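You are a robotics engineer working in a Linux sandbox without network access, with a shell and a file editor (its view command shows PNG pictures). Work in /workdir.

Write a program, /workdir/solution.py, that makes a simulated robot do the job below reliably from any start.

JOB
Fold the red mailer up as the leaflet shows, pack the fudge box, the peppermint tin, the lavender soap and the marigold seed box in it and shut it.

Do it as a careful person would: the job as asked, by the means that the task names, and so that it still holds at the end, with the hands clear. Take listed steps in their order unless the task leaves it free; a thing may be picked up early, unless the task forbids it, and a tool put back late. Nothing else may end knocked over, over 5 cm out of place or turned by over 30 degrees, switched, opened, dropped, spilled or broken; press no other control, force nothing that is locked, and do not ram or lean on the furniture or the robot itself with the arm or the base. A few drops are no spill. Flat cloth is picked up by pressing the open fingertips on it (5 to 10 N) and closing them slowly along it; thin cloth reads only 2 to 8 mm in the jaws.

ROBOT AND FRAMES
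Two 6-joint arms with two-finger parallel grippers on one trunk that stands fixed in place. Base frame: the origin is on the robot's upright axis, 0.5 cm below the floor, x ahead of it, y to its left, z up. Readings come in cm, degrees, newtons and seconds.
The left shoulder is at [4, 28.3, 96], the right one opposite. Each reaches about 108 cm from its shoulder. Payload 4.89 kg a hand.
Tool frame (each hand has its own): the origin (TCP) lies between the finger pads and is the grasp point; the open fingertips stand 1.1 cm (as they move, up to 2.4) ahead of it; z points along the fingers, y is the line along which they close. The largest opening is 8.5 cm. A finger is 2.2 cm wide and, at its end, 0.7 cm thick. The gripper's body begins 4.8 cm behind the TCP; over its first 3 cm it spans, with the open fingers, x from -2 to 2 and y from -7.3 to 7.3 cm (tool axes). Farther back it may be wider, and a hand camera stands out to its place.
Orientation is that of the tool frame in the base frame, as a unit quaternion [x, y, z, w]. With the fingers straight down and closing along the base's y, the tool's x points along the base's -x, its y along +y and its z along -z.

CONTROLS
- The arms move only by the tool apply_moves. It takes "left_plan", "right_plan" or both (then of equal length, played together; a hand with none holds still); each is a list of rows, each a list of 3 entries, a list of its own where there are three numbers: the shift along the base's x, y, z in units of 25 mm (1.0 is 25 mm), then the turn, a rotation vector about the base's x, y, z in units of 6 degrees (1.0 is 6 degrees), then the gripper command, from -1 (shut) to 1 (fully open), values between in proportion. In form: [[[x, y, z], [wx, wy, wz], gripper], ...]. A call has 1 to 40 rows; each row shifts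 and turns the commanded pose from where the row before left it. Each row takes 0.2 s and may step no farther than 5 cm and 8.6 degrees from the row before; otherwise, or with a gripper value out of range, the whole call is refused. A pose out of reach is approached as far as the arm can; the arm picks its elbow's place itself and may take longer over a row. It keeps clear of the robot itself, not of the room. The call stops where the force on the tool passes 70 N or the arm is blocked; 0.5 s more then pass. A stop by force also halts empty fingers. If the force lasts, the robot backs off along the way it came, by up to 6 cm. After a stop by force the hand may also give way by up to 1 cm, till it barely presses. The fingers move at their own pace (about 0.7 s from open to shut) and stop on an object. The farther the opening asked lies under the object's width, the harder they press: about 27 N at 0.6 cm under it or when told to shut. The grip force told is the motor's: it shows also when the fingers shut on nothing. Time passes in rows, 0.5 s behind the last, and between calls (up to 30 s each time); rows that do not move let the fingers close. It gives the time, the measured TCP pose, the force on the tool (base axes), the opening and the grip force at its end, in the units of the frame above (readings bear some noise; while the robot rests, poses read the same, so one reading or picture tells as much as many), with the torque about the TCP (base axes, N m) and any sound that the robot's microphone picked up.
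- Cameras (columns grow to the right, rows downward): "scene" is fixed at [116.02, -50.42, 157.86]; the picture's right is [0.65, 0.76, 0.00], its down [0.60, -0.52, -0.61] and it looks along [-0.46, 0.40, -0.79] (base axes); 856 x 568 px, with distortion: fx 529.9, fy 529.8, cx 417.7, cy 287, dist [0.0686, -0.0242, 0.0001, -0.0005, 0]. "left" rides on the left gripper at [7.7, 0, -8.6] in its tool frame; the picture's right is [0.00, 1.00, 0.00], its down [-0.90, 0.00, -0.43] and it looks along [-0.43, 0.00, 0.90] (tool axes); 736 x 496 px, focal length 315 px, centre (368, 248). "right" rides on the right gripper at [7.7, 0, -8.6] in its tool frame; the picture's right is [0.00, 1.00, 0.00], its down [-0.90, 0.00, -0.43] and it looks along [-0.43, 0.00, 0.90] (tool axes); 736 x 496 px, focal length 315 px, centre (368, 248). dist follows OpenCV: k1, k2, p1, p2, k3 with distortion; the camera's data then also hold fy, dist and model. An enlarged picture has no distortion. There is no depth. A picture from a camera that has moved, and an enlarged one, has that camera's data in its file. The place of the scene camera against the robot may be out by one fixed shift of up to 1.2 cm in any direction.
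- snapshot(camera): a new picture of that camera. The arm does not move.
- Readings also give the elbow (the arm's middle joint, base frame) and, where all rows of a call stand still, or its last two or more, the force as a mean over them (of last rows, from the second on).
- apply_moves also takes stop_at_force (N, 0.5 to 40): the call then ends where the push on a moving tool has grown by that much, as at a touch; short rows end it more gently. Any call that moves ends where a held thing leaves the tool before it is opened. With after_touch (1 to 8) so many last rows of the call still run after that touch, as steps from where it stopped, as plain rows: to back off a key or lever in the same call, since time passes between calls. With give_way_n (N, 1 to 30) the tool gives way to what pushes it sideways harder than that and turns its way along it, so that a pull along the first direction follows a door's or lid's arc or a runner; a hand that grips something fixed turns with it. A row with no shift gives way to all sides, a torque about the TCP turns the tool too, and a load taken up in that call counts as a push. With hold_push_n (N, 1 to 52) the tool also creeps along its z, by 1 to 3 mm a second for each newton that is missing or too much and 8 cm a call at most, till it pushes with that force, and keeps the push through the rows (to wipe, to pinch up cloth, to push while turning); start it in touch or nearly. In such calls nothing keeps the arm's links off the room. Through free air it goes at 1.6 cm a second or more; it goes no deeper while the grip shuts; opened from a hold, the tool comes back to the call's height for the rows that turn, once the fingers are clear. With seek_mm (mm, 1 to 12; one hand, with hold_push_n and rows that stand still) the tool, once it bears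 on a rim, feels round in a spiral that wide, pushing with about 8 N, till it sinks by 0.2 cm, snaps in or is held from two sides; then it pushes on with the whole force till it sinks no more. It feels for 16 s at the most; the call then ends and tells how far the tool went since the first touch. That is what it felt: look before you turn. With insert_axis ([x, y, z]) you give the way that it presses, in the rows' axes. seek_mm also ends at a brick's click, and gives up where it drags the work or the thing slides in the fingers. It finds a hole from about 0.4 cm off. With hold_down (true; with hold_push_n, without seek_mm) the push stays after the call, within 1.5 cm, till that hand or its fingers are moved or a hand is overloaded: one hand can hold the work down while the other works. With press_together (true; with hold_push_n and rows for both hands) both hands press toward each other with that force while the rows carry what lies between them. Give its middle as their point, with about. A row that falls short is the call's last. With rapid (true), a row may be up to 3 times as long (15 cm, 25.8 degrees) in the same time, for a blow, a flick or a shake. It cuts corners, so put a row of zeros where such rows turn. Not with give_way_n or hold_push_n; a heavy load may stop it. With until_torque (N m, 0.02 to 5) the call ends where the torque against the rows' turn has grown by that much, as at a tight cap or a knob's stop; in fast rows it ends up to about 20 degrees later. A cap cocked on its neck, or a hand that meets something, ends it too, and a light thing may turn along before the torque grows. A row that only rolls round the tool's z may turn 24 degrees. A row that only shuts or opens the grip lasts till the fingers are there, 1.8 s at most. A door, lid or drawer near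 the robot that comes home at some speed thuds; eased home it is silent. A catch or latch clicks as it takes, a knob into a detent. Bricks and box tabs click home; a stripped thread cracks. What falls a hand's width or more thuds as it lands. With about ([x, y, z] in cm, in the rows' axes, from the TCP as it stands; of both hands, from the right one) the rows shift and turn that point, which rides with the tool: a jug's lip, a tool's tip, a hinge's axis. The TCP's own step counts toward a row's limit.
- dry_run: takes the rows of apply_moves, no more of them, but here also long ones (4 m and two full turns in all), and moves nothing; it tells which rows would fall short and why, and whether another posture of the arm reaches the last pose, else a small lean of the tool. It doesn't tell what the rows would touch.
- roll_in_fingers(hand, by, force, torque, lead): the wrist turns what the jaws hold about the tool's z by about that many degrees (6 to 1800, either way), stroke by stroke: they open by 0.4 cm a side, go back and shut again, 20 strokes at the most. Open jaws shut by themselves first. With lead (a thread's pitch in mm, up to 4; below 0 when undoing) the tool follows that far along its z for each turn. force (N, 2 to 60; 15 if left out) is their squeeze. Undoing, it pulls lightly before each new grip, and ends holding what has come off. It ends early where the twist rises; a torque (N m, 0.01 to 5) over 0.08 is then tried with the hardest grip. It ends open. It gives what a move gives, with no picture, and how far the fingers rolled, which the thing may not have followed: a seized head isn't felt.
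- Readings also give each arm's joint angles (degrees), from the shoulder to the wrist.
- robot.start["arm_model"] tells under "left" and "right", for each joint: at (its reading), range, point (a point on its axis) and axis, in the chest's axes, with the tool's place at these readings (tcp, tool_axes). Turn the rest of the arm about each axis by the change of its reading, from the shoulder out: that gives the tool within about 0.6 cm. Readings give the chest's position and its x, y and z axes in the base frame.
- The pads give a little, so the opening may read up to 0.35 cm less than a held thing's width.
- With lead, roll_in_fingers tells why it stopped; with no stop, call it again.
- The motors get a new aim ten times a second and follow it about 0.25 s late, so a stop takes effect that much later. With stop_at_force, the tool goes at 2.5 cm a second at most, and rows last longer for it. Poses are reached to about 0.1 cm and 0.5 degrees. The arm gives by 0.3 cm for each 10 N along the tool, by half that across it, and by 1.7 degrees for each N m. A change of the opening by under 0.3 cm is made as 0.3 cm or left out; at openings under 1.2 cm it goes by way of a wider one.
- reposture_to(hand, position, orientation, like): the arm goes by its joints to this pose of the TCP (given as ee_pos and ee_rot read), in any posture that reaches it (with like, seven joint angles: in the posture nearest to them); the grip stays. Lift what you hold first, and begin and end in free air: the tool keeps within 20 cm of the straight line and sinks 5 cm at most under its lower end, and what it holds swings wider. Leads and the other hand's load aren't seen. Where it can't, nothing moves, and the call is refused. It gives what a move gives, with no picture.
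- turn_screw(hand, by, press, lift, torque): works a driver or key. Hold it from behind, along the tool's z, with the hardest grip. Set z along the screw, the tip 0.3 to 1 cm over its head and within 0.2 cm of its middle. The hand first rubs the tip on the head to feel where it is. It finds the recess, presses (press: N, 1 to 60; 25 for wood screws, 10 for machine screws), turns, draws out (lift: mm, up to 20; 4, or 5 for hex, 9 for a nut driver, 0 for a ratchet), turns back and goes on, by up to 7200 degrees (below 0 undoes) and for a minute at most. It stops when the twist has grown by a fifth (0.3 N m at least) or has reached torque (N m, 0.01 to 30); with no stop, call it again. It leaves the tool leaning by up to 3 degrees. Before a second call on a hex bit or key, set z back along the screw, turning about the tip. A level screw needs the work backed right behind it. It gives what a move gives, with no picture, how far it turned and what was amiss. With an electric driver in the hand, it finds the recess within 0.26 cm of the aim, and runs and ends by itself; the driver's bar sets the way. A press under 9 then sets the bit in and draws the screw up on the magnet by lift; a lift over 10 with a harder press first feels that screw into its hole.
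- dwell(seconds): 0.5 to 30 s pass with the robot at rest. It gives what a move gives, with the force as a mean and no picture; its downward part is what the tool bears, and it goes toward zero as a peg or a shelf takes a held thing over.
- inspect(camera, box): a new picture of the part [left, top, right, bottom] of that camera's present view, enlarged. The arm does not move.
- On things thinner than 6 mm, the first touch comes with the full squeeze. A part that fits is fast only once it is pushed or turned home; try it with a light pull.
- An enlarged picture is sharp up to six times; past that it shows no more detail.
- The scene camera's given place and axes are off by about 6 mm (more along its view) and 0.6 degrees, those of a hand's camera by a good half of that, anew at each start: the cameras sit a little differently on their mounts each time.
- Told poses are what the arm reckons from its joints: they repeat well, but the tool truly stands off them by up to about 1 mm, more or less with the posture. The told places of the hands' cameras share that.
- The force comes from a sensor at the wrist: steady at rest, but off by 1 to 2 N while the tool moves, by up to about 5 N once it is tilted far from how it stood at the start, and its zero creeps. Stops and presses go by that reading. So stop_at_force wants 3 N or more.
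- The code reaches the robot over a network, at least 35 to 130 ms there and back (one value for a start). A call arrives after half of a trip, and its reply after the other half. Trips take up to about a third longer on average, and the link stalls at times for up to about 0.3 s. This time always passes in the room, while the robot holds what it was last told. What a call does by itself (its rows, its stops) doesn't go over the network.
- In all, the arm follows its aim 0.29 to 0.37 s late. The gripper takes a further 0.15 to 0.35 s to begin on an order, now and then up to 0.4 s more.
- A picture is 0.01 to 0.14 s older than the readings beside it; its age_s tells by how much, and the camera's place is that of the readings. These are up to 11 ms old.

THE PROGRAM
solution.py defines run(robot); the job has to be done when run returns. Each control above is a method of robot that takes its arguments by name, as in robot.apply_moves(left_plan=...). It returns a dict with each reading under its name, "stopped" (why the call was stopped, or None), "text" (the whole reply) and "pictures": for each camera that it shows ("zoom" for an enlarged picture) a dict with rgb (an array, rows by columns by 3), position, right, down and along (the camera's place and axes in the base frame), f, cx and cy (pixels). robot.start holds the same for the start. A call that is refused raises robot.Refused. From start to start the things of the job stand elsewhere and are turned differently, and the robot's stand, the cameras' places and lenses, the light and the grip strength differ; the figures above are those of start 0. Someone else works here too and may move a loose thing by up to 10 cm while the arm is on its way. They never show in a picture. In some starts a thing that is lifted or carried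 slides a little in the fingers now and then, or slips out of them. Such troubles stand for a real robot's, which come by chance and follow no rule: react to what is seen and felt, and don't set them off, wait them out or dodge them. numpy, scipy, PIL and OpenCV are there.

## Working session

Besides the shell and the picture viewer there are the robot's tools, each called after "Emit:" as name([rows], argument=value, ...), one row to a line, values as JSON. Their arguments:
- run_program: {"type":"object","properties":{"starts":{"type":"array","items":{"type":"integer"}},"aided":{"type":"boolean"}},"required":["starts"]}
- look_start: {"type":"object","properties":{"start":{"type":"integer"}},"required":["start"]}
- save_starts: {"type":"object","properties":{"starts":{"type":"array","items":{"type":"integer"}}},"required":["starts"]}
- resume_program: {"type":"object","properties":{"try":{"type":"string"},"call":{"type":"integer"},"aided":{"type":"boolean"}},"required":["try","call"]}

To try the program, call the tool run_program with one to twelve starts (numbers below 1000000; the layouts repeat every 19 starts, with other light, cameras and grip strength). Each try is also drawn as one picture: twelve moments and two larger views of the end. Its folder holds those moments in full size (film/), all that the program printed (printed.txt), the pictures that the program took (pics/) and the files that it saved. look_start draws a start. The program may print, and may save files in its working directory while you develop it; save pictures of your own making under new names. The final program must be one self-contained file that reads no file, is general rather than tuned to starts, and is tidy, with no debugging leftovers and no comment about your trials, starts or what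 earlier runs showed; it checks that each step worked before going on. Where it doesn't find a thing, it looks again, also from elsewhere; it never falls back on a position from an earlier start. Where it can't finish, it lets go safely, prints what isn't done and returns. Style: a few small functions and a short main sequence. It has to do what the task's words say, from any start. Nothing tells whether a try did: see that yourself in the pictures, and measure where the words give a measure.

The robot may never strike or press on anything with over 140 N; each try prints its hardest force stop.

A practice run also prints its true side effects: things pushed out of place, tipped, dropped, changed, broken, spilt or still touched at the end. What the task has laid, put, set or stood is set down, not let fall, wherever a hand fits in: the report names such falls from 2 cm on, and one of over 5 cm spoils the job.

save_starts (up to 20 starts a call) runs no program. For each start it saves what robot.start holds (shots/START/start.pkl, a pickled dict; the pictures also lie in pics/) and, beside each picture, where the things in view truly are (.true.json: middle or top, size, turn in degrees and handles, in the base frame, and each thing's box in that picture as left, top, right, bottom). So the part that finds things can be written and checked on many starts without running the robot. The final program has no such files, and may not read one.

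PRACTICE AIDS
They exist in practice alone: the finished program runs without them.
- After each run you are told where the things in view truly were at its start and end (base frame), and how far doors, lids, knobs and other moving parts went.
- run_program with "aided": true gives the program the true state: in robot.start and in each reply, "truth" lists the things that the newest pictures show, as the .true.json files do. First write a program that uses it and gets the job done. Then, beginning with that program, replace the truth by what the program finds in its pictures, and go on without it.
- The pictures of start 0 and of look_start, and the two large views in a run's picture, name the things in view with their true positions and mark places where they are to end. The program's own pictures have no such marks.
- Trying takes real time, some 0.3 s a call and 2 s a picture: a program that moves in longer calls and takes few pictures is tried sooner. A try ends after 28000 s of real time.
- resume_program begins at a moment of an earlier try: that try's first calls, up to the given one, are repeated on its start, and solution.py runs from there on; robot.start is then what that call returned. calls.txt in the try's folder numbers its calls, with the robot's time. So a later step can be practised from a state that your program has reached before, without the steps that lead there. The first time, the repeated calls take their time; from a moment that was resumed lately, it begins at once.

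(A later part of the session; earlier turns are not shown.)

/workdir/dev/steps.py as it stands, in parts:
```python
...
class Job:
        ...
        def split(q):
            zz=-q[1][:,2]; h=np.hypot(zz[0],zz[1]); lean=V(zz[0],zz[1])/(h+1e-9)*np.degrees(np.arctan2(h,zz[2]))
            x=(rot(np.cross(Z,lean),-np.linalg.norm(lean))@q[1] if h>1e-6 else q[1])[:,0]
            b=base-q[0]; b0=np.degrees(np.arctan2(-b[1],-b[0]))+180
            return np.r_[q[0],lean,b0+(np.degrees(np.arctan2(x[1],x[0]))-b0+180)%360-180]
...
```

Emit:
run_program(starts=[290,291,292,293,294,295,296,297,298,299,300,303])

```text
start 290: the program ran to its end; ended at 1535 s after 831 calls; force stops 0; side effects: none; picture: runs/110_start290/film.png
truly, at the start (base frame, cm): red mailer middle [73.9, -4.4, 74.7], turned 18.0 degrees; fudge box middle [42.8, 13.9, 75.6], turned -149.0 degrees; red mailer inside top [73.8, -4.0, 74.8], turned 18.0 degrees; peppermint tin middle [44.3, 0.2, 75.5], turned 156.0 degrees; lavender soap middle [102.8, -14.0, 75.5], turned 33.0 degrees; marigold seed box middle [101.2, -5.8, 75.5], turned -26.0 degrees; mailer leaflet middle [68.5, 36.1, 87.8], turned -1.0 degrees; red mailer tuck flap middle [65.9, 20.1, 74.7], turned to -0.0 degrees (shut 90.0, open 0.0); red mailer lid middle [68.5, 12.2, 74.7], turned to -0.0 degrees (shut 90.0, open 0.0); red mailer right lid wing middle [78.4, 15.5, 74.7], turned to 0.0 degrees (shut 90.0, open 0.0); red mailer left lid wing middle [58.4, 9.0, 74.7], turned to 0.0 degrees (shut 90.0, open 0.0); red mailer left front ear middle [65.7, -16.2, 74.7], turned to -0.0 degrees (shut 90.0, open 0.0); red mailer back wall middle [71.1, 4.0, 74.7], turned to -0.0 degrees (shut 90.0, open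 0.0); red mailer left inner wall middle [55.5, -10.4, 74.7], turned to 0.0 degrees (shut 90.0, open 0.0); red mailer right back ear middle [82.1, 7.5, 74.7], turned to 0.0 degrees (shut 90.0, open 0.0); red mailer left wall top middle [58.7, -9.4, 74.7], turned to 0.0 degrees (shut 90.0, open 0.0)
truly, at the end (base frame, cm): mailer leaflet middle [68.5, 36.1, 87.8], turned -1.0 degrees
truly, parts that move: red mailer tuck flap turns from 90 (shut) to 0 (open) degrees: -0 at the start, -0 to 113.7 on the way, 88.2 at the end; red mailer lid turns from 90 (shut) to 0 (open) degrees: -0 at the start, -8.5 to 91.4 on the way, 91.4 at the end; red mailer right lid wing turns from 90 (shut) to 0 (open) degrees: 0 at the start, 0 to 164.2 on the way, 94 at the end; red mailer left lid wing turns from 90 (shut) to 0 (open) degrees: 0 at the start, 0 to 161.1 on the way, 92.5 at the end; red mailer left front ear turns from 90 (shut) to 0 (open) degrees: -0 at the start, -54.3 to 160.6 on the way, 89.5 at the end; red mailer back wall turns from 90 (shut) to 0 (open) degrees: -0 at the start, -0 to 157.9 on the way, 91 at the end; red mailer left inner wall turns from 90 (shut) to 0 (open) degrees: 0 at the start, 0 to 110.2 on the way, 87.6 at the end; red mailer right back ear turns from 90 (shut) to 0 (open) degrees: 0 at the start, -64 to 147.4 on the way, 89.5 at the end

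start 291: the program ran to its end; ended at 1545 s after 859 calls; force stops 0; side effects: none; picture: runs/110_start291/film.png
truly, at the start (base frame, cm): red mailer middle [70.0, -5.0, 75.1], turned -19.0 degrees; fudge box middle [45.5, 1.7, 75.9], turned 76.0 degrees; red mailer inside top [70.1, -4.7, 75.2], turned -19.0 degrees; peppermint tin middle [39.9, -15.2, 75.8], turned -154.0 degrees; lavender soap middle [97.3, -1.6, 76.0], turned -21.0 degrees; marigold seed box middle [94.3, 13.2, 75.9], turned 13.0 degrees; mailer leaflet middle [72.7, 34.2, 88.2], turned 4.0 degrees; red mailer left lid wing middle [65.6, 14.9, 75.1], turned to 0.0 degrees (shut 90.0, open 0.0); red mailer tuck flap middle [78.2, 19.3, 75.1], turned to -0.0 degrees (shut 90.0, open 0.0); red mailer lid middle [75.6, 11.5, 75.1], turned to -0.0 degrees (shut 90.0, open 0.0); red mailer left back ear middle [61.9, 6.8, 75.1], turned to 0.0 degrees (shut 90.0, open 0.0); red mailer back wall middle [72.8, 3.3, 75.1], turned to -0.0 degrees (shut 90.0, open 0.0); red mailer left front ear middle [56.3, -9.6, 75.1], turned to -0.0 degrees (shut 90.0, open 0.0); red mailer front wall middle [67.2, -13.4, 75.1], turned to 0.0 degrees (shut 90.0, open 0.0); red mailer right lid wing middle [85.5, 8.2, 75.1], turned to 0.0 degrees (shut 90.0, open 0.0); red mailer left outer wall middle [58.1, -1.1, 75.1], turned to -0.0 degrees (shut 90.0, open 0.0)
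truly, at the end (base frame, cm): mailer leaflet middle [72.7, 34.2, 88.2], turned 4.0 degrees; black piano key middle [56.6, 59.6, 76.3], turned -84.0 degrees; note d piano key middle [53.5, 64.7, 75.7], turned -84.0 degrees
truly, parts that move: red mailer left lid wing turns from 90 (shut) to 0 (open) degrees: 0 at the start, 0 to 160.9 on the way, 92.1 at the end; red mailer tuck flap turns from 90 (shut) to 0 (open) degrees: -0 at the start, -0 to 118.6 on the way, 88.3 at the end; red mailer lid turns from 90 (shut) to 0 (open) degrees: -0 at the start, -10.1 to 91.3 on the way, 91.3 at the end; red mailer left back ear turns from 90 (shut) to 0 (open) degrees: 0 at the start, -56.4 to 149.3 on the way, 89.5 at the end; red mailer back wall turns from 90 (shut) to 0 (open) degrees: -0 at the start, -0 to 155.6 on the way, 91.1 at the end; red mailer left front ear turns from 90 (shut) to 0 (open) degrees: -0 at the start, -63.4 to 161.1 on the way, 90 at the end; red mailer front wall turns from 90 (shut) to 0 (open) degrees: 0 at the start, 0 to 156.5 on the way, 89.3 at the end; red mailer right lid wing turns from 90 (shut) to 0 (open) degrees: 0 at the start, 0 to 161.6 on the way, 92.8 at the end

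start 292: the program ran to its end; ended at 1729 s after 980 calls; force stops 0; side effects: none; picture: runs/110_start292/film.png
truly, at the start (base frame, cm): red mailer middle [63.4, -5.1, 75.0], turned -36.0 degrees; fudge box middle [33.6, -14.4, 75.8], turned -28.0 degrees; red mailer inside top [63.6, -4.8, 75.2], turned -36.0 degrees; peppermint tin middle [39.4, -3.8, 75.7], turned 94.0 degrees; lavender soap middle [104.2, -13.9, 75.9], turned 93.0 degrees; marigold seed box middle [96.8, 5.4, 75.8], turned 174.0 degrees; red mailer left back ear middle [59.2, 8.6, 75.0], turned to 0.0 degrees (shut 90.0, open 0.0); red mailer left wall top middle [50.5, 4.2, 75.0], turned to 0.0 degrees (shut 90.0, open 0.0); red mailer left inner wall middle [47.7, 6.3, 75.0], turned to 0.0 degrees (shut 90.0, open 0.0); red mailer left outer wall middle [53.3, 2.2, 75.0], turned to -0.0 degrees (shut 90.0, open 0.0); red mailer left lid wing middle [65.1, 15.2, 75.0], turned to 0.0 degrees (shut 90.0, open 0.0); red mailer back wall middle [68.6, 2.0, 75.0], turned to -0.0 degrees (shut 90.0, open 0.0); red mailer right front ear middle [67.6, -18.9, 75.0], turned to -0.0 degrees (shut 90.0, open 0.0); red mailer left front ear middle [49.0, -5.4, 75.0], turned to -0.0 degrees (shut 90.0, open 0.0); red mailer lid middle [73.6, 9.0, 75.0], turned to -0.0 degrees (shut 90.0, open 0.0); mailer leaflet middle [75.9, 33.2, 88.2], turned 0.0 degrees
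truly, at the end (base frame, cm): mailer leaflet middle [75.9, 33.2, 88.2], turned 0.0 degrees
truly, parts that move: red mailer left back ear turns from 90 (shut) to 0 (open) degrees: 0 at the start, -61.2 to 148.2 on the way, 89.5 at the end; red mailer left wall top turns from 90 (shut) to 0 (open) degrees: 0 at the start, 0 to 98.3 on the way, 93.3 at the end; red mailer left inner wall turns from 90 (shut) to 0 (open) degrees: 0 at the start, 0 to 110.1 on the way, 86.1 at the end; red mailer left outer wall turns from 90 (shut) to 0 (open) degrees: -0 at the start, -0 to 90.1 on the way, 89.6 at the end; red mailer left lid wing turns from 90 (shut) to 0 (open) degrees: 0 at the start, 0 to 160.2 on the way, 91.8 at the end; red mailer back wall turns from 90 (shut) to 0 (open) degrees: -0 at the start, -0 to 156.9 on the way, 91 at the end; red mailer right front ear turns from 90 (shut) to 0 (open) degrees: -0 at the start, -62.2 to 159.7 on the way, 89.5 at the end; red mailer left front ear turns from 90 (shut) to 0 (open) degrees: -0 at the start, -62.2 to 158.5 on the way, 89.5 at the end

start 293: the program ran to its end; ended at 1831 s after 990 calls; force stops 0; side effects: none; picture: runs/110_start293/film.png
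truly, at the start (base frame, cm): red mailer middle [68.8, -9.1, 75.1], turned 20.0 degrees; fudge box middle [26.8, -10.3, 76.0], turned 65.0 degrees; red mailer inside top [68.6, -8.7, 75.3], turned 20.0 degrees; peppermint tin middle [35.1, 2.4, 75.9], turned -82.0 degrees; lavender soap middle [97.8, -12.0, 76.0], turned 101.0 degrees; marigold seed box middle [90.7, -20.8, 75.8], turned 28.0 degrees; mailer leaflet middle [64.0, 32.9, 88.2], turned -1.0 degrees; red mailer tuck flap middle [59.8, 15.0, 75.1], turned to -0.0 degrees (shut 90.0, open 0.0); red mailer left front ear middle [61.1, -21.2, 75.1], turned to -0.0 degrees (shut 90.0, open 0.0); red mailer left lid wing middle [52.8, 3.6, 75.1], turned to 0.0 degrees (shut 90.0, open 0.0); red mailer lid middle [62.7, 7.3, 75.1], turned to -0.0 degrees (shut 90.0, open 0.0); red mailer left inner wall middle [50.6, -15.9, 75.1], turned to 0.0 degrees (shut 90.0, open 0.0); red mailer left wall top middle [53.8, -14.7, 75.1], turned to 0.0 degrees (shut 90.0, open 0.0); red mailer left outer wall middle [57.1, -13.5, 75.1], turned to -0.0 degrees (shut 90.0, open 0.0); red mailer right lid wing middle [72.5, 11.0, 75.1], turned to 0.0 degrees (shut 90.0, open 0.0); red mailer back wall middle [65.7, -0.8, 75.1], turned to -0.0 degrees (shut 90.0, open 0.0)
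truly, at the end (base frame, cm): mailer leaflet middle [64.0, 32.9, 88.2], turned -1.0 degrees; brass thumb nut middle [70.1, 56.5, 75.7], turned 178.0 degrees
truly, parts that move: red mailer tuck flap turns from 90 (shut) to 0 (open) degrees: -0 at the start, -0.2 to 118.9 on the way, 88.1 at the end; red mailer left front ear turns from 90 (shut) to 0 (open) degrees: -0 at the start, -57.4 to 160.5 on the way, 89.5 at the end; red mailer left lid wing turns from 90 (shut) to 0 (open) degrees: 0 at the start, 0 to 160.5 on the way, 92.1 at the end; red mailer lid turns from 90 (shut) to 0 (open) degrees: -0 at the start, -6.4 to 91.5 on the way, 91.5 at the end; red mailer left inner wall turns from 90 (shut) to 0 (open) degrees: 0 at the start, 0 to 108.9 on the way, 86.2 at the end; red mailer left wall top turns from 90 (shut) to 0 (open) degrees: 0 at the start, 0 to 98.3 on the way, 93.1 at the end; red mailer left outer wall turns from 90 (shut) to 0 (open) degrees: -0 at the start, -0 to 90.4 on the way, 89.6 at the end; red mailer right lid wing turns from 90 (shut) to 0 (open) degrees: 0 at the start, -3.9 to 161.7 on the way, 92.9 at the end

start 294: the program ran to its end; ended at 1664 s after 914 calls; force stops 0; side effects: none; picture: runs/110_start294/film.png
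truly, at the start (base frame, cm): red mailer middle [70.5, -40.2, 74.7], turned -123.0 degrees; fudge box middle [79.7, 3.7, 75.6], turned 54.0 degrees; red mailer inside top [70.8, -40.4, 74.8], turned -123.0 degrees; peppermint tin middle [75.8, -5.4, 75.5], turned -6.0 degrees; lavender soap middle [73.3, -66.4, 75.5], turned -54.0 degrees; marigold seed box middle [71.6, -81.5, 75.4], turned -171.0 degrees; red mailer right inner wall middle [59.8, -56.4, 74.7], turned to 0.0 degrees (shut 90.0, open 0.0); red mailer right front ear middle [56.9, -45.1, 74.7], turned to -0.0 degrees (shut 90.0, open 0.0); red mailer right wall top middle [61.7, -53.6, 74.7], turned to 0.0 degrees (shut 90.0, open 0.0); red mailer right outer wall middle [63.6, -50.7, 74.7], turned to -0.0 degrees (shut 90.0, open 0.0); red mailer right back ear middle [71.4, -54.6, 74.7], turned to 0.0 degrees (shut 90.0, open 0.0); red mailer front wall middle [63.1, -35.4, 74.7], turned to 0.0 degrees (shut 90.0, open 0.0)
truly, at the end (base frame, cm): red mailer right wall top middle [65.8, -37.3, 81.0], turned to 92.1 degrees (shut 90.0, open 0.0); red mailer right lid wing middle [66.2, -36.5, 78.4], turned to 92.3 degrees (shut 90.0, open 0.0); red mailer right outer wall middle [65.7, -37.7, 77.8], turned to 89.6 degrees (shut 90.0, open 0.0); red mailer right inner wall middle [65.9, -37.0, 77.8], turned to 87.2 degrees (shut 90.0, open 0.0); red mailer lid middle [69.2, -29.0, 80.7], turned to 91.2 degrees (shut 90.0, open 0.0); red mailer front wall middle [63.9, -26.9, 77.8], turned to 89.2 degrees (shut 90.0, open 0.0); red mailer tuck flap middle [64.2, -27.0, 77.7], turned to 88.4 degrees (shut 90.0, open 0.0); red mailer back wall middle [74.4, -31.1, 77.8], turned to 91.1 degrees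 (shut 90.0, open 0.0)
truly, parts that move: red mailer right inner wall turns from 90 (shut) to 0 (open) degrees: 0 at the start, 0 to 109.2 on the way, 87.2 at the end; red mailer right front ear turns from 90 (shut) to 0 (open) degrees: -0 at the start, -62.6 to 156.8 on the way, 89.5 at the end; red mailer right wall top turns from 90 (shut) to 0 (open) degrees: 0 at the start, -0.3 to 95.9 on the way, 92.1 at the end; red mailer right outer wall turns from 90 (shut) to 0 (open) degrees: -0 at the start, -0.1 to 90.3 on the way, 89.6 at the end; red mailer right back ear turns from 90 (shut) to 0 (open) degrees: 0 at the start, -58.3 to 146.2 on the way, 89.5 at the end; red mailer front wall turns from 90 (shut) to 0 (open) degrees: 0 at the start, 0 to 156.2 on the way, 89.2 at the end; red mailer back wall turns from 90 (shut) to 0 (open) degrees: -0 at the start, -0 to 155.8 on the way, 91.1 at the end; red mailer left outer wall turns from 90 (shut) to 0 (open) degrees: -0 at the start, -0 to 90.2 on the way, 89.6 at the end

start 295: the program ran to its end; ended at 1588 s after 914 calls; force stops 0; side effects: none; picture: runs/110_start295/film.png
truly, at the start (base frame, cm): red mailer middle [72.3, 3.9, 74.3], turned 18.0 degrees; fudge box middle [39.7, -0.9, 75.2], turned -174.0 degrees; red mailer inside top [72.1, 4.3, 74.5], turned 18.0 degrees; peppermint tin middle [48.1, -7.7, 75.1], turned 82.0 degrees; lavender soap middle [89.6, -4.7, 75.2], turned -150.0 degrees; marigold seed box middle [101.8, 13.1, 75.1], turned 48.0 degrees; mailer leaflet middle [65.7, 44.1, 87.5], turned 2.0 degrees; red mailer left front ear middle [64.1, -8.0, 74.3], turned to -0.0 degrees (shut 90.0, open 0.0); red mailer tuck flap middle [64.2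, 28.3, 74.3], turned to -0.0 degrees (shut 90.0, open 0.0); red mailer front wall middle [75.0, -4.4, 74.3], turned to 0.0 degrees (shut 90.0, open 0.0); red mailer left inner wall middle [53.8, -2.2, 74.3], turned to 0.0 degrees (shut 90.0, open 0.0); red mailer left wall top middle [57.1, -1.1, 74.3], turned to 0.0 degrees (shut 90.0, open 0.0); red mailer lid middle [66.8, 20.4, 74.3], turned to -0.0 degrees (shut 90.0, open 0.0); red mailer left outer wall middle [60.4, -0.1, 74.3], turned to -0.0 degrees (shut 90.0, open 0.0); red mailer left lid wing middle [56.8, 17.2, 74.3], turned to 0.0 degrees (shut 90.0, open 0.0); red mailer right lid wing middle [76.8, 23.8, 74.3], turned to 0.0 degrees (shut 90.0, open 0.0)
truly, at the end (base frame, cm): red mailer middle [51.5, 1.3, 74.3], turned -67.0 degrees; mailer leaflet middle [65.7, 44.1, 87.5], turned 2.0 degrees
truly, parts that move: red mailer left front ear turns from 90 (shut) to 0 (open) degrees: -0 at the start, -59.4 to 159.1 on the way, 89.5 at the end; red mailer tuck flap turns from 90 (shut) to 0 (open) degrees: -0 at the start, -0 to 116.3 on the way, 88.2 at the end; red mailer front wall turns from 90 (shut) to 0 (open) degrees: 0 at the start, 0 to 155.3 on the way, 89.3 at the end; red mailer left inner wall turns from 90 (shut) to 0 (open) degrees: 0 at the start, 0 to 109.8 on the way, 87.6 at the end; red mailer left wall top turns from 90 (shut) to 0 (open) degrees: 0 at the start, 0 to 98.1 on the way, 91.8 at the end; red mailer lid turns from 90 (shut) to 0 (open) degrees: -0 at the start, -4.5 to 91.4 on the way, 91.4 at the end; red mailer left outer wall turns from 90 (shut) to 0 (open) degrees: -0 at the start, -0 to 90.4 on the way, 89.6 at the end; red mailer left lid wing turns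 from 90 (shut) to 0 (open) degrees: 0 at the start, 0 to 164.3 on the way, 93.8 at the end

start 296: the program ran to its end; ended at 1602 s after 873 calls; force stops 0; side effects: none; picture: runs/110_start296/film.png
truly, at the start (base frame, cm): red mailer middle [71.0, -7.5, 74.3], turned -12.0 degrees; fudge box middle [30.1, -8.2, 75.1], turned 38.0 degrees; red mailer inside top [71.1, -7.1, 74.4], turned -12.0 degrees; peppermint tin middle [43.5, -15.7, 75.0], turned 93.0 degrees; lavender soap middle [105.2, -6.6, 75.2], turned 12.0 degrees; marigold seed box middle [92.7, 10.8, 75.1], turned 132.0 degrees; mailer leaflet middle [67.2, 34.8, 87.4], turned 1.0 degrees; red mailer left lid wing middle [64.4, 11.8, 74.3], turned to 0.0 degrees (shut 90.0, open 0.0); red mailer left back ear middle [61.6, 3.3, 74.3], turned to 0.0 degrees (shut 90.0, open 0.0); red mailer left front ear middle [57.9, -13.6, 74.3], turned to -0.0 degrees (shut 90.0, open 0.0); red mailer left inner wall middle [52.0, -3.5, 74.3], turned to 0.0 degrees (shut 90.0, open 0.0); red mailer front wall middle [69.1, -16.1, 74.3], turned to 0.0 degrees (shut 90.0, open 0.0); red mailer left wall top middle [55.3, -4.2, 74.3], turned to 0.0 degrees (shut 90.0, open 0.0); red mailer lid middle [74.6, 9.5, 74.3], turned to -0.0 degrees (shut 90.0, open 0.0); red mailer tuck flap middle [76.4, 17.6, 74.3], turned to -0.0 degrees (shut 90.0, open 0.0); red mailer left outer wall middle [58.8, -4.9, 74.3], turned to -0.0 degrees (shut 90.0, open 0.0)
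truly, at the end (base frame, cm): mailer leaflet middle [67.2, 34.8, 87.4], turned 1.0 degrees; note d piano key middle [56.2, 65.5, 74.9], turned -89.0 degrees
truly, parts that move: red mailer left lid wing turns from 90 (shut) to 0 (open) degrees: 0 at the start, 0 to 160.5 on the way, 91.9 at the end; red mailer left back ear turns from 90 (shut) to 0 (open) degrees: 0 at the start, -72.3 to 146.3 on the way, 89.5 at the end; red mailer left front ear turns from 90 (shut) to 0 (open) degrees: -0 at the start, -60.6 to 157.9 on the way, 89.5 at the end; red mailer left inner wall turns from 90 (shut) to 0 (open) degrees: 0 at the start, 0 to 109.3 on the way, 86.9 at the end; red mailer front wall turns from 90 (shut) to 0 (open) degrees: 0 at the start, 0 to 155.6 on the way, 89.4 at the end; red mailer left wall top turns from 90 (shut) to 0 (open) degrees: 0 at the start, 0 to 98.2 on the way, 92.5 at the end; red mailer lid turns from 90 (shut) to 0 (open) degrees: -0 at the start, -14.3 to 91.5 on the way, 91.5 at the end; red mailer tuck flap turns from 90 (shut) to 0 (open) degrees: -0 at the start, -0 to 113.3 on the way, 88.1 at the end

start 297: the program ran to its end; ended at 1875 s after 1070 calls; force stops 0; side effects: none; picture: runs/110_start297/film.png
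truly, at the start (base frame, cm): red mailer middle [64.2, -28.5, 74.2], turned 15.0 degrees; fudge box middle [44.6, -4.8, 75.0], turned -112.0 degrees; red mailer inside top [64.0, -28.1, 74.4], turned 15.0 degrees; peppermint tin middle [32.0, -23.0, 75.0], turned -24.0 degrees; lavender soap middle [94.2, -35.1, 75.1], turned 33.0 degrees; marigold seed box middle [103.3, -9.2, 74.9], turned -49.0 degrees; mailer leaflet middle [67.0, 15.2, 87.3], turned -5.0 degrees; red mailer tuck flap middle [57.5, -3.6, 74.2], turned to -0.0 degrees (shut 90.0, open 0.0); red mailer left front ear middle [55.3, -39.8, 74.2], turned to -0.0 degrees (shut 90.0, open 0.0); red mailer left inner wall middle [45.4, -33.5, 74.2], turned to 0.0 degrees (shut 90.0, open 0.0); red mailer lid middle [59.6, -11.6, 74.2], turned to -0.0 degrees (shut 90.0, open 0.0); red mailer left wall top middle [48.7, -32.6, 74.2], turned to 0.0 degrees (shut 90.0, open 0.0); red mailer left outer wall middle [52.1, -31.7, 74.2], turned to -0.0 degrees (shut 90.0, open 0.0); red mailer right lid wing middle [69.8, -8.9, 74.2], turned to 0.0 degrees (shut 90.0, open 0.0); red mailer left lid wing middle [49.5, -14.3, 74.2], turned to 0.0 degrees (shut 90.0, open 0.0); red mailer front wall middle [66.4, -37.0, 74.2], turned to 0.0 degrees (shut 90.0, open 0.0)
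truly, at the end (base frame, cm): note d piano key middle [61.7, 47.1, 74.9], turned -96.0 degrees; black piano key middle [63.6, 41.4, 75.4], turned -96.0 degrees; note a piano key middle [62.2, 52.4, 74.9], turned -96.0 degrees; red mailer right wall top middle [59.4, -19.0, 80.5], turned to 92.2 degrees (shut 90.0, open 0.0); black piano key middle [65.2, 57.6, 75.4], turned -96.0 degrees; red mailer front wall middle [48.7, -18.7, 77.3], turned to 89.4 degrees (shut 90.0, open 0.0); red mailer right lid wing middle [58.7, -18.4, 78.0], turned to 91.6 degrees (shut 90.0, open 0.0); red mailer right outer wall middle [59.6, -19.1, 77.4], turned to 89.6 degrees (shut 90.0, open 0.0); red mailer right inner wall middle [59.0, -18.7, 77.4], turned to 87.2 degrees (shut 90.0, open 0.0)
truly, parts that move: red mailer tuck flap turns from 90 (shut) to 0 (open) degrees: -0 at the start, -0 to 116.1 on the way, 88.2 at the end; red mailer left front ear turns from 90 (shut) to 0 (open) degrees: -0 at the start, -63 to 159.4 on the way, 89.5 at the end; red mailer left inner wall turns from 90 (shut) to 0 (open) degrees: 0 at the start, 0 to 108.5 on the way, 86.7 at the end; red mailer lid turns from 90 (shut) to 0 (open) degrees: -0 at the start, -7.4 to 91.4 on the way, 91.4 at the end; red mailer left wall top turns from 90 (shut) to 0 (open) degrees: 0 at the start, 0 to 98.2 on the way, 92.6 at the end; red mailer left outer wall turns from 90 (shut) to 0 (open) degrees: -0 at the start, -0 to 90.4 on the way, 89.6 at the end; red mailer right lid wing turns from 90 (shut) to 0 (open) degrees: 0 at the start, 0 to 160.4 on the way, 91.6 at the end; red mailer left lid wing turns from 90 (shut) to 0 (open) degrees: 0 at the start, 0 to 161.4 on the way, 92.3 at the end

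start 298: the program ran to its end; ended at 1608 s after 879 calls; force stops 0; side effects: none; picture: runs/110_start298/film.png
truly, at the start (base frame, cm): red mailer middle [62.1, 5.6, 73.7], turned -171.0 degrees; fudge box middle [31.7, -17.3, 74.6], turned 98.0 degrees; red mailer inside top [62.2, 5.2, 73.9], turned -171.0 degrees; peppermint tin middle [41.3, -7.0, 74.4], turned -176.0 degrees; lavender soap middle [87.1, -11.4, 74.5], turned 130.0 degrees; marigold seed box middle [97.3, 0.1, 74.5], turned 81.0 degrees; mailer leaflet middle [71.5, 31.5, 86.9], turned -1.0 degrees; red mailer tuck flap middle [66.2, -19.8, 73.7], turned to -0.0 degrees (shut 90.0, open 0.0); red mailer front wall middle [60.8, 14.3, 73.7], turned to 0.0 degrees (shut 90.0, open 0.0); red mailer right lid wing middle [54.5, -13.3, 73.7], turned to 0.0 degrees (shut 90.0, open 0.0); red mailer lid middle [64.9, -11.6, 73.7], turned to -0.0 degrees (shut 90.0, open 0.0); red mailer right front ear middle [49.4, 12.4, 73.7], turned to -0.0 degrees (shut 90.0, open 0.0); red mailer left front ear middle [72.1, 16.0, 73.7], turned to -0.0 degrees (shut 90.0, open 0.0); red mailer right back ear middle [52.2, -4.7, 73.7], turned to 0.0 degrees (shut 90.0, open 0.0); red mailer back wall middle [63.5, -3.1, 73.7], turned to -0.0 degrees (shut 90.0, open 0.0); red mailer left lid wing middle [75.3, -10.0, 73.7], turned to 0.0 degrees (shut 90.0, open 0.0)
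truly, at the end (base frame, cm): mailer leaflet middle [71.5, 31.5, 86.9], turned -1.0 degrees; note d piano key middle [54.7, 64.5, 74.4], turned -86.0 degrees
truly, parts that move: red mailer tuck flap turns from 90 (shut) to 0 (open) degrees: -0 at the start, -0 to 115.2 on the way, 88.2 at the end; red mailer front wall turns from 90 (shut) to 0 (open) degrees: 0 at the start, 0 to 155.7 on the way, 89.3 at the end; red mailer right lid wing turns from 90 (shut) to 0 (open) degrees: 0 at the start, 0 to 160.4 on the way, 91.8 at the end; red mailer lid turns from 90 (shut) to 0 (open) degrees: -0 at the start, -6.1 to 91.3 on the way, 91.3 at the end; red mailer right front ear turns from 90 (shut) to 0 (open) degrees: -0 at the start, -61 to 159.4 on the way, 89.5 at the end; red mailer left front ear turns from 90 (shut) to 0 (open) degrees: -0 at the start, -61 to 159.9 on the way, 89.5 at the end; red mailer right back ear turns from 90 (shut) to 0 (open) degrees: 0 at the start, -54.7 to 148.4 on the way, 89.5 at the end; red mailer back wall turns from 90 (shut) to 0 (open) degrees: -0 at the start, -0 to 154.7 on the way, 91 at the end

start 299: the program ran to its end; ended at 1515 s after 825 calls; force stops 0; side effects: none; picture: runs/110_start299/film.png
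truly, at the start (base frame, cm): red mailer middle [58.1, -49.9, 75.0], turned -31.0 degrees; fudge box middle [46.5, -18.3, 75.9], turned 9.0 degrees; red mailer inside top [58.3, -49.6, 75.1], turned -31.0 degrees; peppermint tin middle [57.1, -20.5, 75.7], turned 172.0 degrees; lavender soap middle [93.9, -58.4, 75.9], turned -160.0 degrees; marigold seed box middle [77.4, -76.0, 75.7], turned -101.0 degrees; red mailer left front ear middle [43.8, -51.5, 75.0], turned to -0.0 degrees (shut 90.0, open 0.0); red mailer front wall middle [53.7, -57.5, 75.0], turned to 0.0 degrees (shut 90.0, open 0.0); red mailer left outer wall middle [47.4, -43.6, 75.0], turned to -0.0 degrees (shut 90.0, open 0.0); red mailer left wall top middle [44.4, -41.8, 75.0], turned to 0.0 degrees (shut 90.0, open 0.0); red mailer left inner wall middle [41.4, -40.0, 75.0], turned to 0.0 degrees (shut 90.0, open 0.0); red mailer left back ear middle [52.7, -36.6, 75.0], turned to 0.0 degrees (shut 90.0, open 0.0); red mailer left lid wing middle [58.0, -29.5, 75.0], turned to 0.0 degrees (shut 90.0, open 0.0); red mailer back wall middle [62.6, -42.3, 75.0], turned to -0.0 degrees (shut 90.0, open 0.0); red mailer right front ear middle [63.6, -63.2, 75.0], turned to -0.0 degrees (shut 90.0, open 0.0); red mailer tuck flap middle [71.2, -27.8, 75.0], turned to -0.0 degrees (shut 90.0, open 0.0)
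truly, at the end (base frame, cm): red mailer right wall top middle [64.1, -19.6, 81.3], turned to 92.0 degrees (shut 90.0, open 0.0); red mailer right lid wing middle [63.5, -18.8, 78.7], turned to 92.1 degrees (shut 90.0, open 0.0); red mailer front wall middle [53.7, -17.1, 78.1], turned to 89.4 degrees (shut 90.0, open 0.0)
truly, parts that move: red mailer left front ear turns from 90 (shut) to 0 (open) degrees: -0 at the start, -62.8 to 159.7 on the way, 89.5 at the end; red mailer front wall turns from 90 (shut) to 0 (open) degrees: 0 at the start, 0 to 156.3 on the way, 89.4 at the end; red mailer left outer wall turns from 90 (shut) to 0 (open) degrees: -0 at the start, -0 to 90.4 on the way, 89.6 at the end; red mailer left wall top turns from 90 (shut) to 0 (open) degrees: 0 at the start, -0.1 to 98.3 on the way, 91.8 at the end; red mailer left inner wall turns from 90 (shut) to 0 (open) degrees: 0 at the start, -0.4 to 110.2 on the way, 87.6 at the end; red mailer left back ear turns from 90 (shut) to 0 (open) degrees: 0 at the start, -52 to 89.8 on the way, 89.5 at the end; red mailer left lid wing turns from 90 (shut) to 0 (open) degrees: 0 at the start, 0 to 161.7 on the way, 92.6 at the end; red mailer back wall turns from 90 (shut) to 0 (open) degrees: -0 at the start, -0.1 to 154.1 on the way, 90.9 at the end

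start 300: the program ran to its end; ended at 1556 s after 876 calls; force stops 0; side effects: none; picture: runs/110_start300/film.png
truly, at the start (base frame, cm): red mailer middle [67.7, -5.6, 73.7], turned -9.0 degrees; fudge box middle [41.2, -14.4, 74.5], turned 69.0 degrees; red mailer inside top [67.8, -5.2, 73.8], turned -9.0 degrees; peppermint tin middle [40.9, 14.2, 74.4], turned 110.0 degrees; lavender soap middle [102.8, 0.6, 74.5], turned -70.0 degrees; marigold seed box middle [95.5, 11.9, 74.4], turned 49.0 degrees; mailer leaflet middle [68.4, 38.2, 86.8], turned 4.0 degrees; red mailer right front ear middle [77.7, -15.9, 73.7], turned to -0.0 degrees (shut 90.0, open 0.0); red mailer tuck flap middle [71.6, 19.8, 73.7], turned to -0.0 degrees (shut 90.0, open 0.0); red mailer front wall middle [66.4, -14.2, 73.7], turned to 0.0 degrees (shut 90.0, open 0.0); red mailer left lid wing middle [59.9, 13.3, 73.7], turned to 0.0 degrees (shut 90.0, open 0.0); red mailer lid middle [70.3, 11.7, 73.7], turned to -0.0 degrees (shut 90.0, open 0.0); red mailer left front ear middle [55.0, -12.4, 73.7], turned to -0.0 degrees (shut 90.0, open 0.0); red mailer left back ear middle [57.6, 4.7, 73.7], turned to 0.0 degrees (shut 90.0, open 0.0); red mailer right outer wall middle [80.1, -7.5, 73.7], turned to -0.0 degrees (shut 90.0, open 0.0); red mailer back wall middle [69.0, 3.1, 73.7], turned to -0.0 degrees (shut 90.0, open 0.0)
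truly, at the end (base frame, cm): red mailer middle [56.0, -4.7, 73.7], turned -51.0 degrees; mailer leaflet middle [68.4, 38.2, 86.8], turned 4.0 degrees
truly, parts that move: red mailer right front ear turns from 90 (shut) to 0 (open) degrees: -0 at the start, -60 to 161.1 on the way, 89.5 at the end; red mailer tuck flap turns from 90 (shut) to 0 (open) degrees: -0 at the start, -0 to 114.5 on the way, 88.3 at the end; red mailer front wall turns from 90 (shut) to 0 (open) degrees: 0 at the start, 0 to 155.4 on the way, 89.3 at the end; red mailer left lid wing turns from 90 (shut) to 0 (open) degrees: 0 at the start, 0 to 162.4 on the way, 93.1 at the end; red mailer lid turns from 90 (shut) to 0 (open) degrees: -0 at the start, -1.1 to 91.3 on the way, 91.3 at the end; red mailer left front ear turns from 90 (shut) to 0 (open) degrees: -0 at the start, -60 to 158.6 on the way, 89.5 at the end; red mailer left back ear turns from 90 (shut) to 0 (open) degrees: 0 at the start, -47.5 to 144.1 on the way, 89.5 at the end; red mailer right outer wall turns from 90 (shut) to 0 (open) degrees: -0 at the start, -0.2 to 90.4 on the way, 89.6 at the end

start 303: the program ran to its end; ended at 1687 s after 928 calls; force stops 0; side effects: none; picture: runs/110_start303/film.png
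truly, at the start (base frame, cm): red mailer middle [61.7, -35.9, 74.0], turned -56.0 degrees; fudge box middle [35.1, -15.0, 74.8], turned 168.0 degrees; red mailer inside top [62.1, -35.6, 74.1], turned -56.0 degrees; peppermint tin middle [44.7, 0.7, 74.8], turned 1.0 degrees; lavender soap middle [92.7, -58.3, 74.8], turned 131.0 degrees; marigold seed box middle [90.3, -36.5, 74.7], turned -142.0 degrees; red mailer left lid wing middle [70.2, -17.3, 74.0], turned to 0.0 degrees (shut 90.0, open 0.0); red mailer left back ear middle [62.4, -21.5, 74.0], turned to 0.0 degrees (shut 90.0, open 0.0); red mailer left inner wall middle [50.8, -19.8, 74.0], turned to 0.0 degrees (shut 90.0, open 0.0); red mailer left wall top middle [52.7, -22.7, 74.0], turned to 0.0 degrees (shut 90.0, open 0.0); mailer leaflet middle [90.6, -5.9, 87.1], turned -47.0 degrees; red mailer right front ear middle [61.1, -50.2, 74.0], turned to -0.0 degrees (shut 90.0, open 0.0); red mailer left outer wall middle [54.7, -25.5, 74.0], turned to -0.0 degrees (shut 90.0, open 0.0); red mailer front wall middle [54.5, -40.8, 74.0], turned to 0.0 degrees (shut 90.0, open 0.0); red mailer lid middle [76.1, -26.0, 74.0], turned to -0.0 degrees (shut 90.0, open 0.0); red mailer tuck flap middle [83.0, -21.4, 74.0], turned to -0.0 degrees (shut 90.0, open 0.0)
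truly, at the end (base frame, cm): red mailer middle [58.7, -6.8, 74.0], turned -74.0 degrees
truly, parts that move: red mailer left lid wing turns from 90 (shut) to 0 (open) degrees: 0 at the start, 0 to 162.1 on the way, 92.9 at the end; red mailer left back ear turns from 90 (shut) to 0 (open) degrees: 0 at the start, -56 to 147.2 on the way, 89.5 at the end; red mailer left inner wall turns from 90 (shut) to 0 (open) degrees: 0 at the start, 0 to 105.3 on the way, 86.4 at the end; red mailer left wall top turns from 90 (shut) to 0 (open) degrees: 0 at the start, -0.4 to 98.4 on the way, 92.9 at the end; red mailer right front ear turns from 90 (shut) to 0 (open) degrees: -0 at the start, -60.3 to 160.1 on the way, 89.5 at the end; red mailer left outer wall turns from 90 (shut) to 0 (open) degrees: -0 at the start, -0.1 to 90.4 on the way, 89.6 at the end; red mailer front wall turns from 90 (shut) to 0 (open) degrees: 0 at the start, 0 to 155.5 on the way, 89.3 at the end; red mailer lid turns from 90 (shut) to 0 (open) degrees: -0 at the start, -9.2 to 91.4 on the way, 91.4 at the end
```

```bash
cd /workdir; cat runs/110_*/printed.txt | wc -c; ls runs/110_start290/film; awk '{$1="";$2="";$3="";print}' runs/110_*/calls.txt | sort | uniq -c; python3 - <<'E'
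from PIL import Image, ImageDraw
import glob, numpy as np
from scipy import ndimage
W=Image.new('RGB',(4*330,3*280))
for k,d in enumerate(sorted(glob.glob('runs/110_*'))):
    f=sorted(glob.glob(d+'/pics/*_scene.png'),key=lambda s:int(s.split('/')[-1].split('_')[0]))[-1]
    im=Image.open(f).convert('RGB'); a=np.array(im).astype(float)
    m=(a[...,0]>2.6*a[...,1])&(a[...,0]>60); l,n=ndimage.label(m); b=np.bincount(l.ravel()); b[0]=0
    y,x=ndimage.center_of_mass(l==b.argmax())
    c=im.crop((int(x-110),int(y-93),int(x+110),int(y+93))).resize((330,280),Image.LANCZOS); ImageDraw.Draw(c).text((4,4),d[-3:],fill=(0,0,255))
    W.paste(c,((k%4)*330,(k//4)*280))
W.save('/tmp/ends.png')
E
```

```text
0
00_0s.png
01_89s.png
02_178s.png
03_372s.png
04_496s.png
05_653s.png
06_814s.png
07_973s.png
08_1092s.png
09_1279s.png
10_1447s.png
11_1535s.png
   6288    apply_moves
   3080    dwell
   1571    snapshot
```

View /tmp/ends.png

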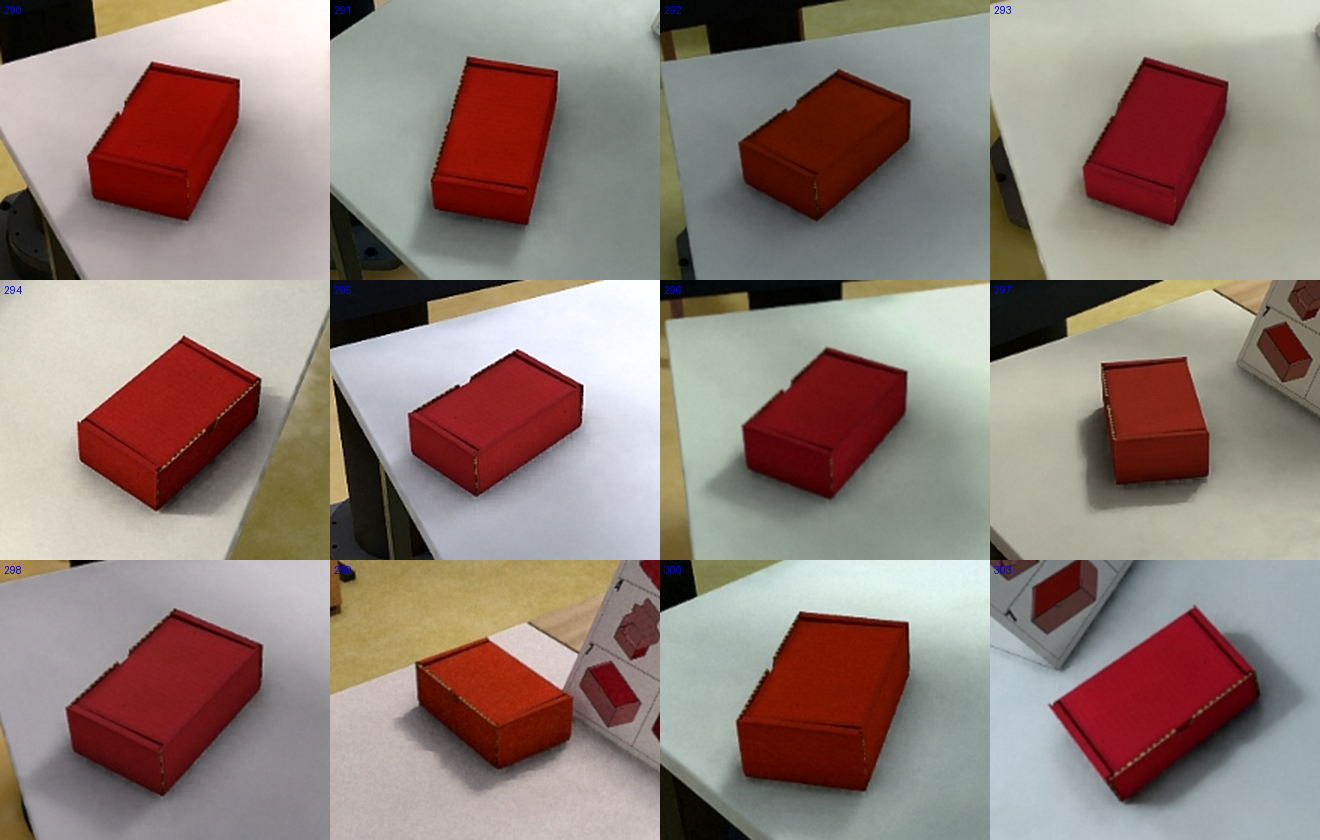

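View /workdir/runs/110_start297/film.png

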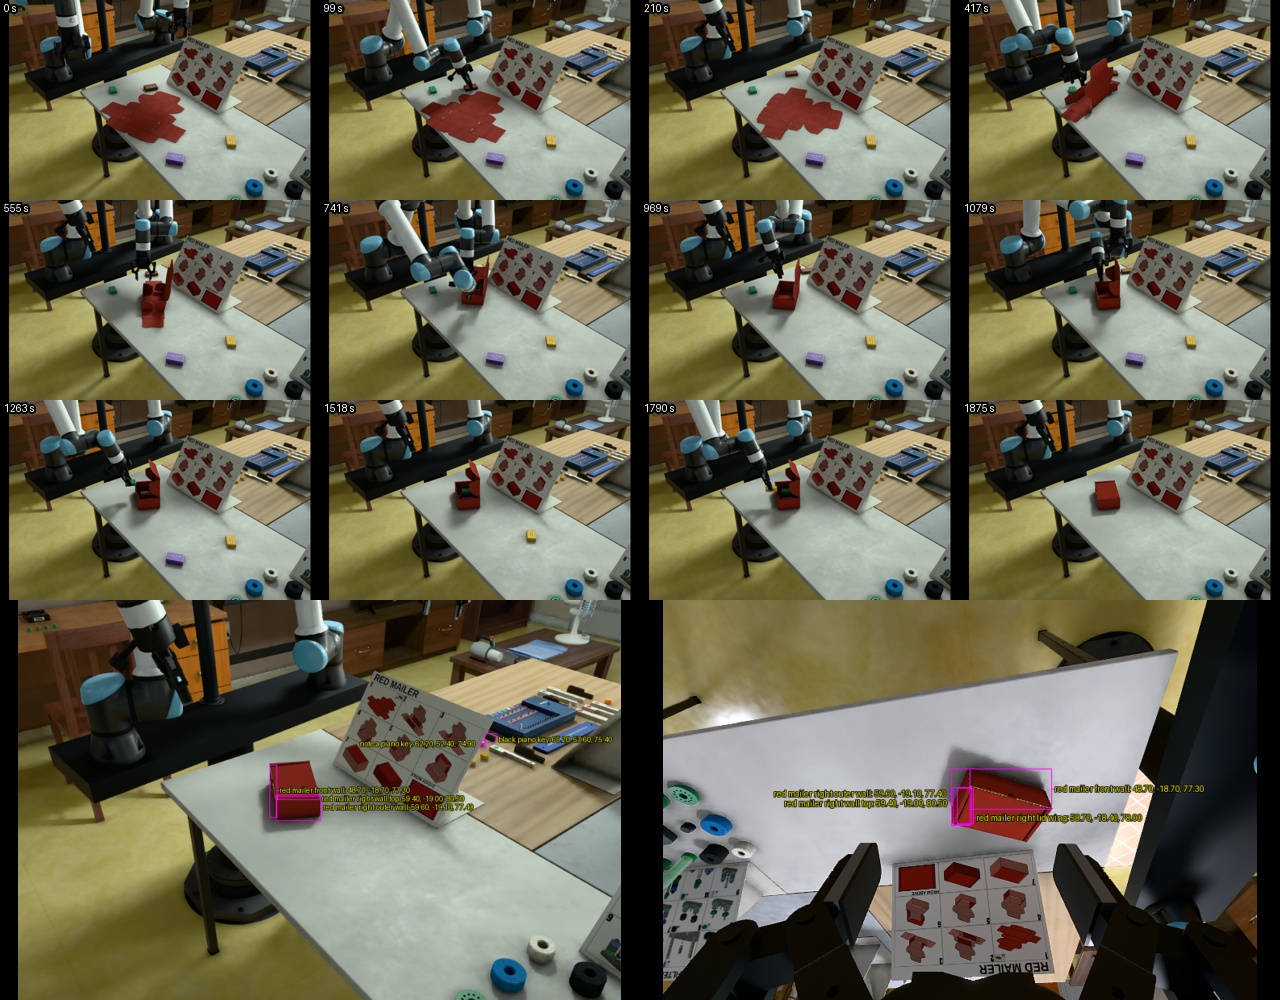

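```bash
cd /workdir && cmp solution.py /tmp/final_110.py && echo "identical to tested build" && python3 -m py_compile solution.py && wc -l solution.py && (grep -nE "truth|open\(|np\.load|imread|pickle|imwrite|\.save\(" solution.py || echo "no truth use, no file access")
```

```text
identical to tested build
1903 solution.py
no truth use, no file access
```

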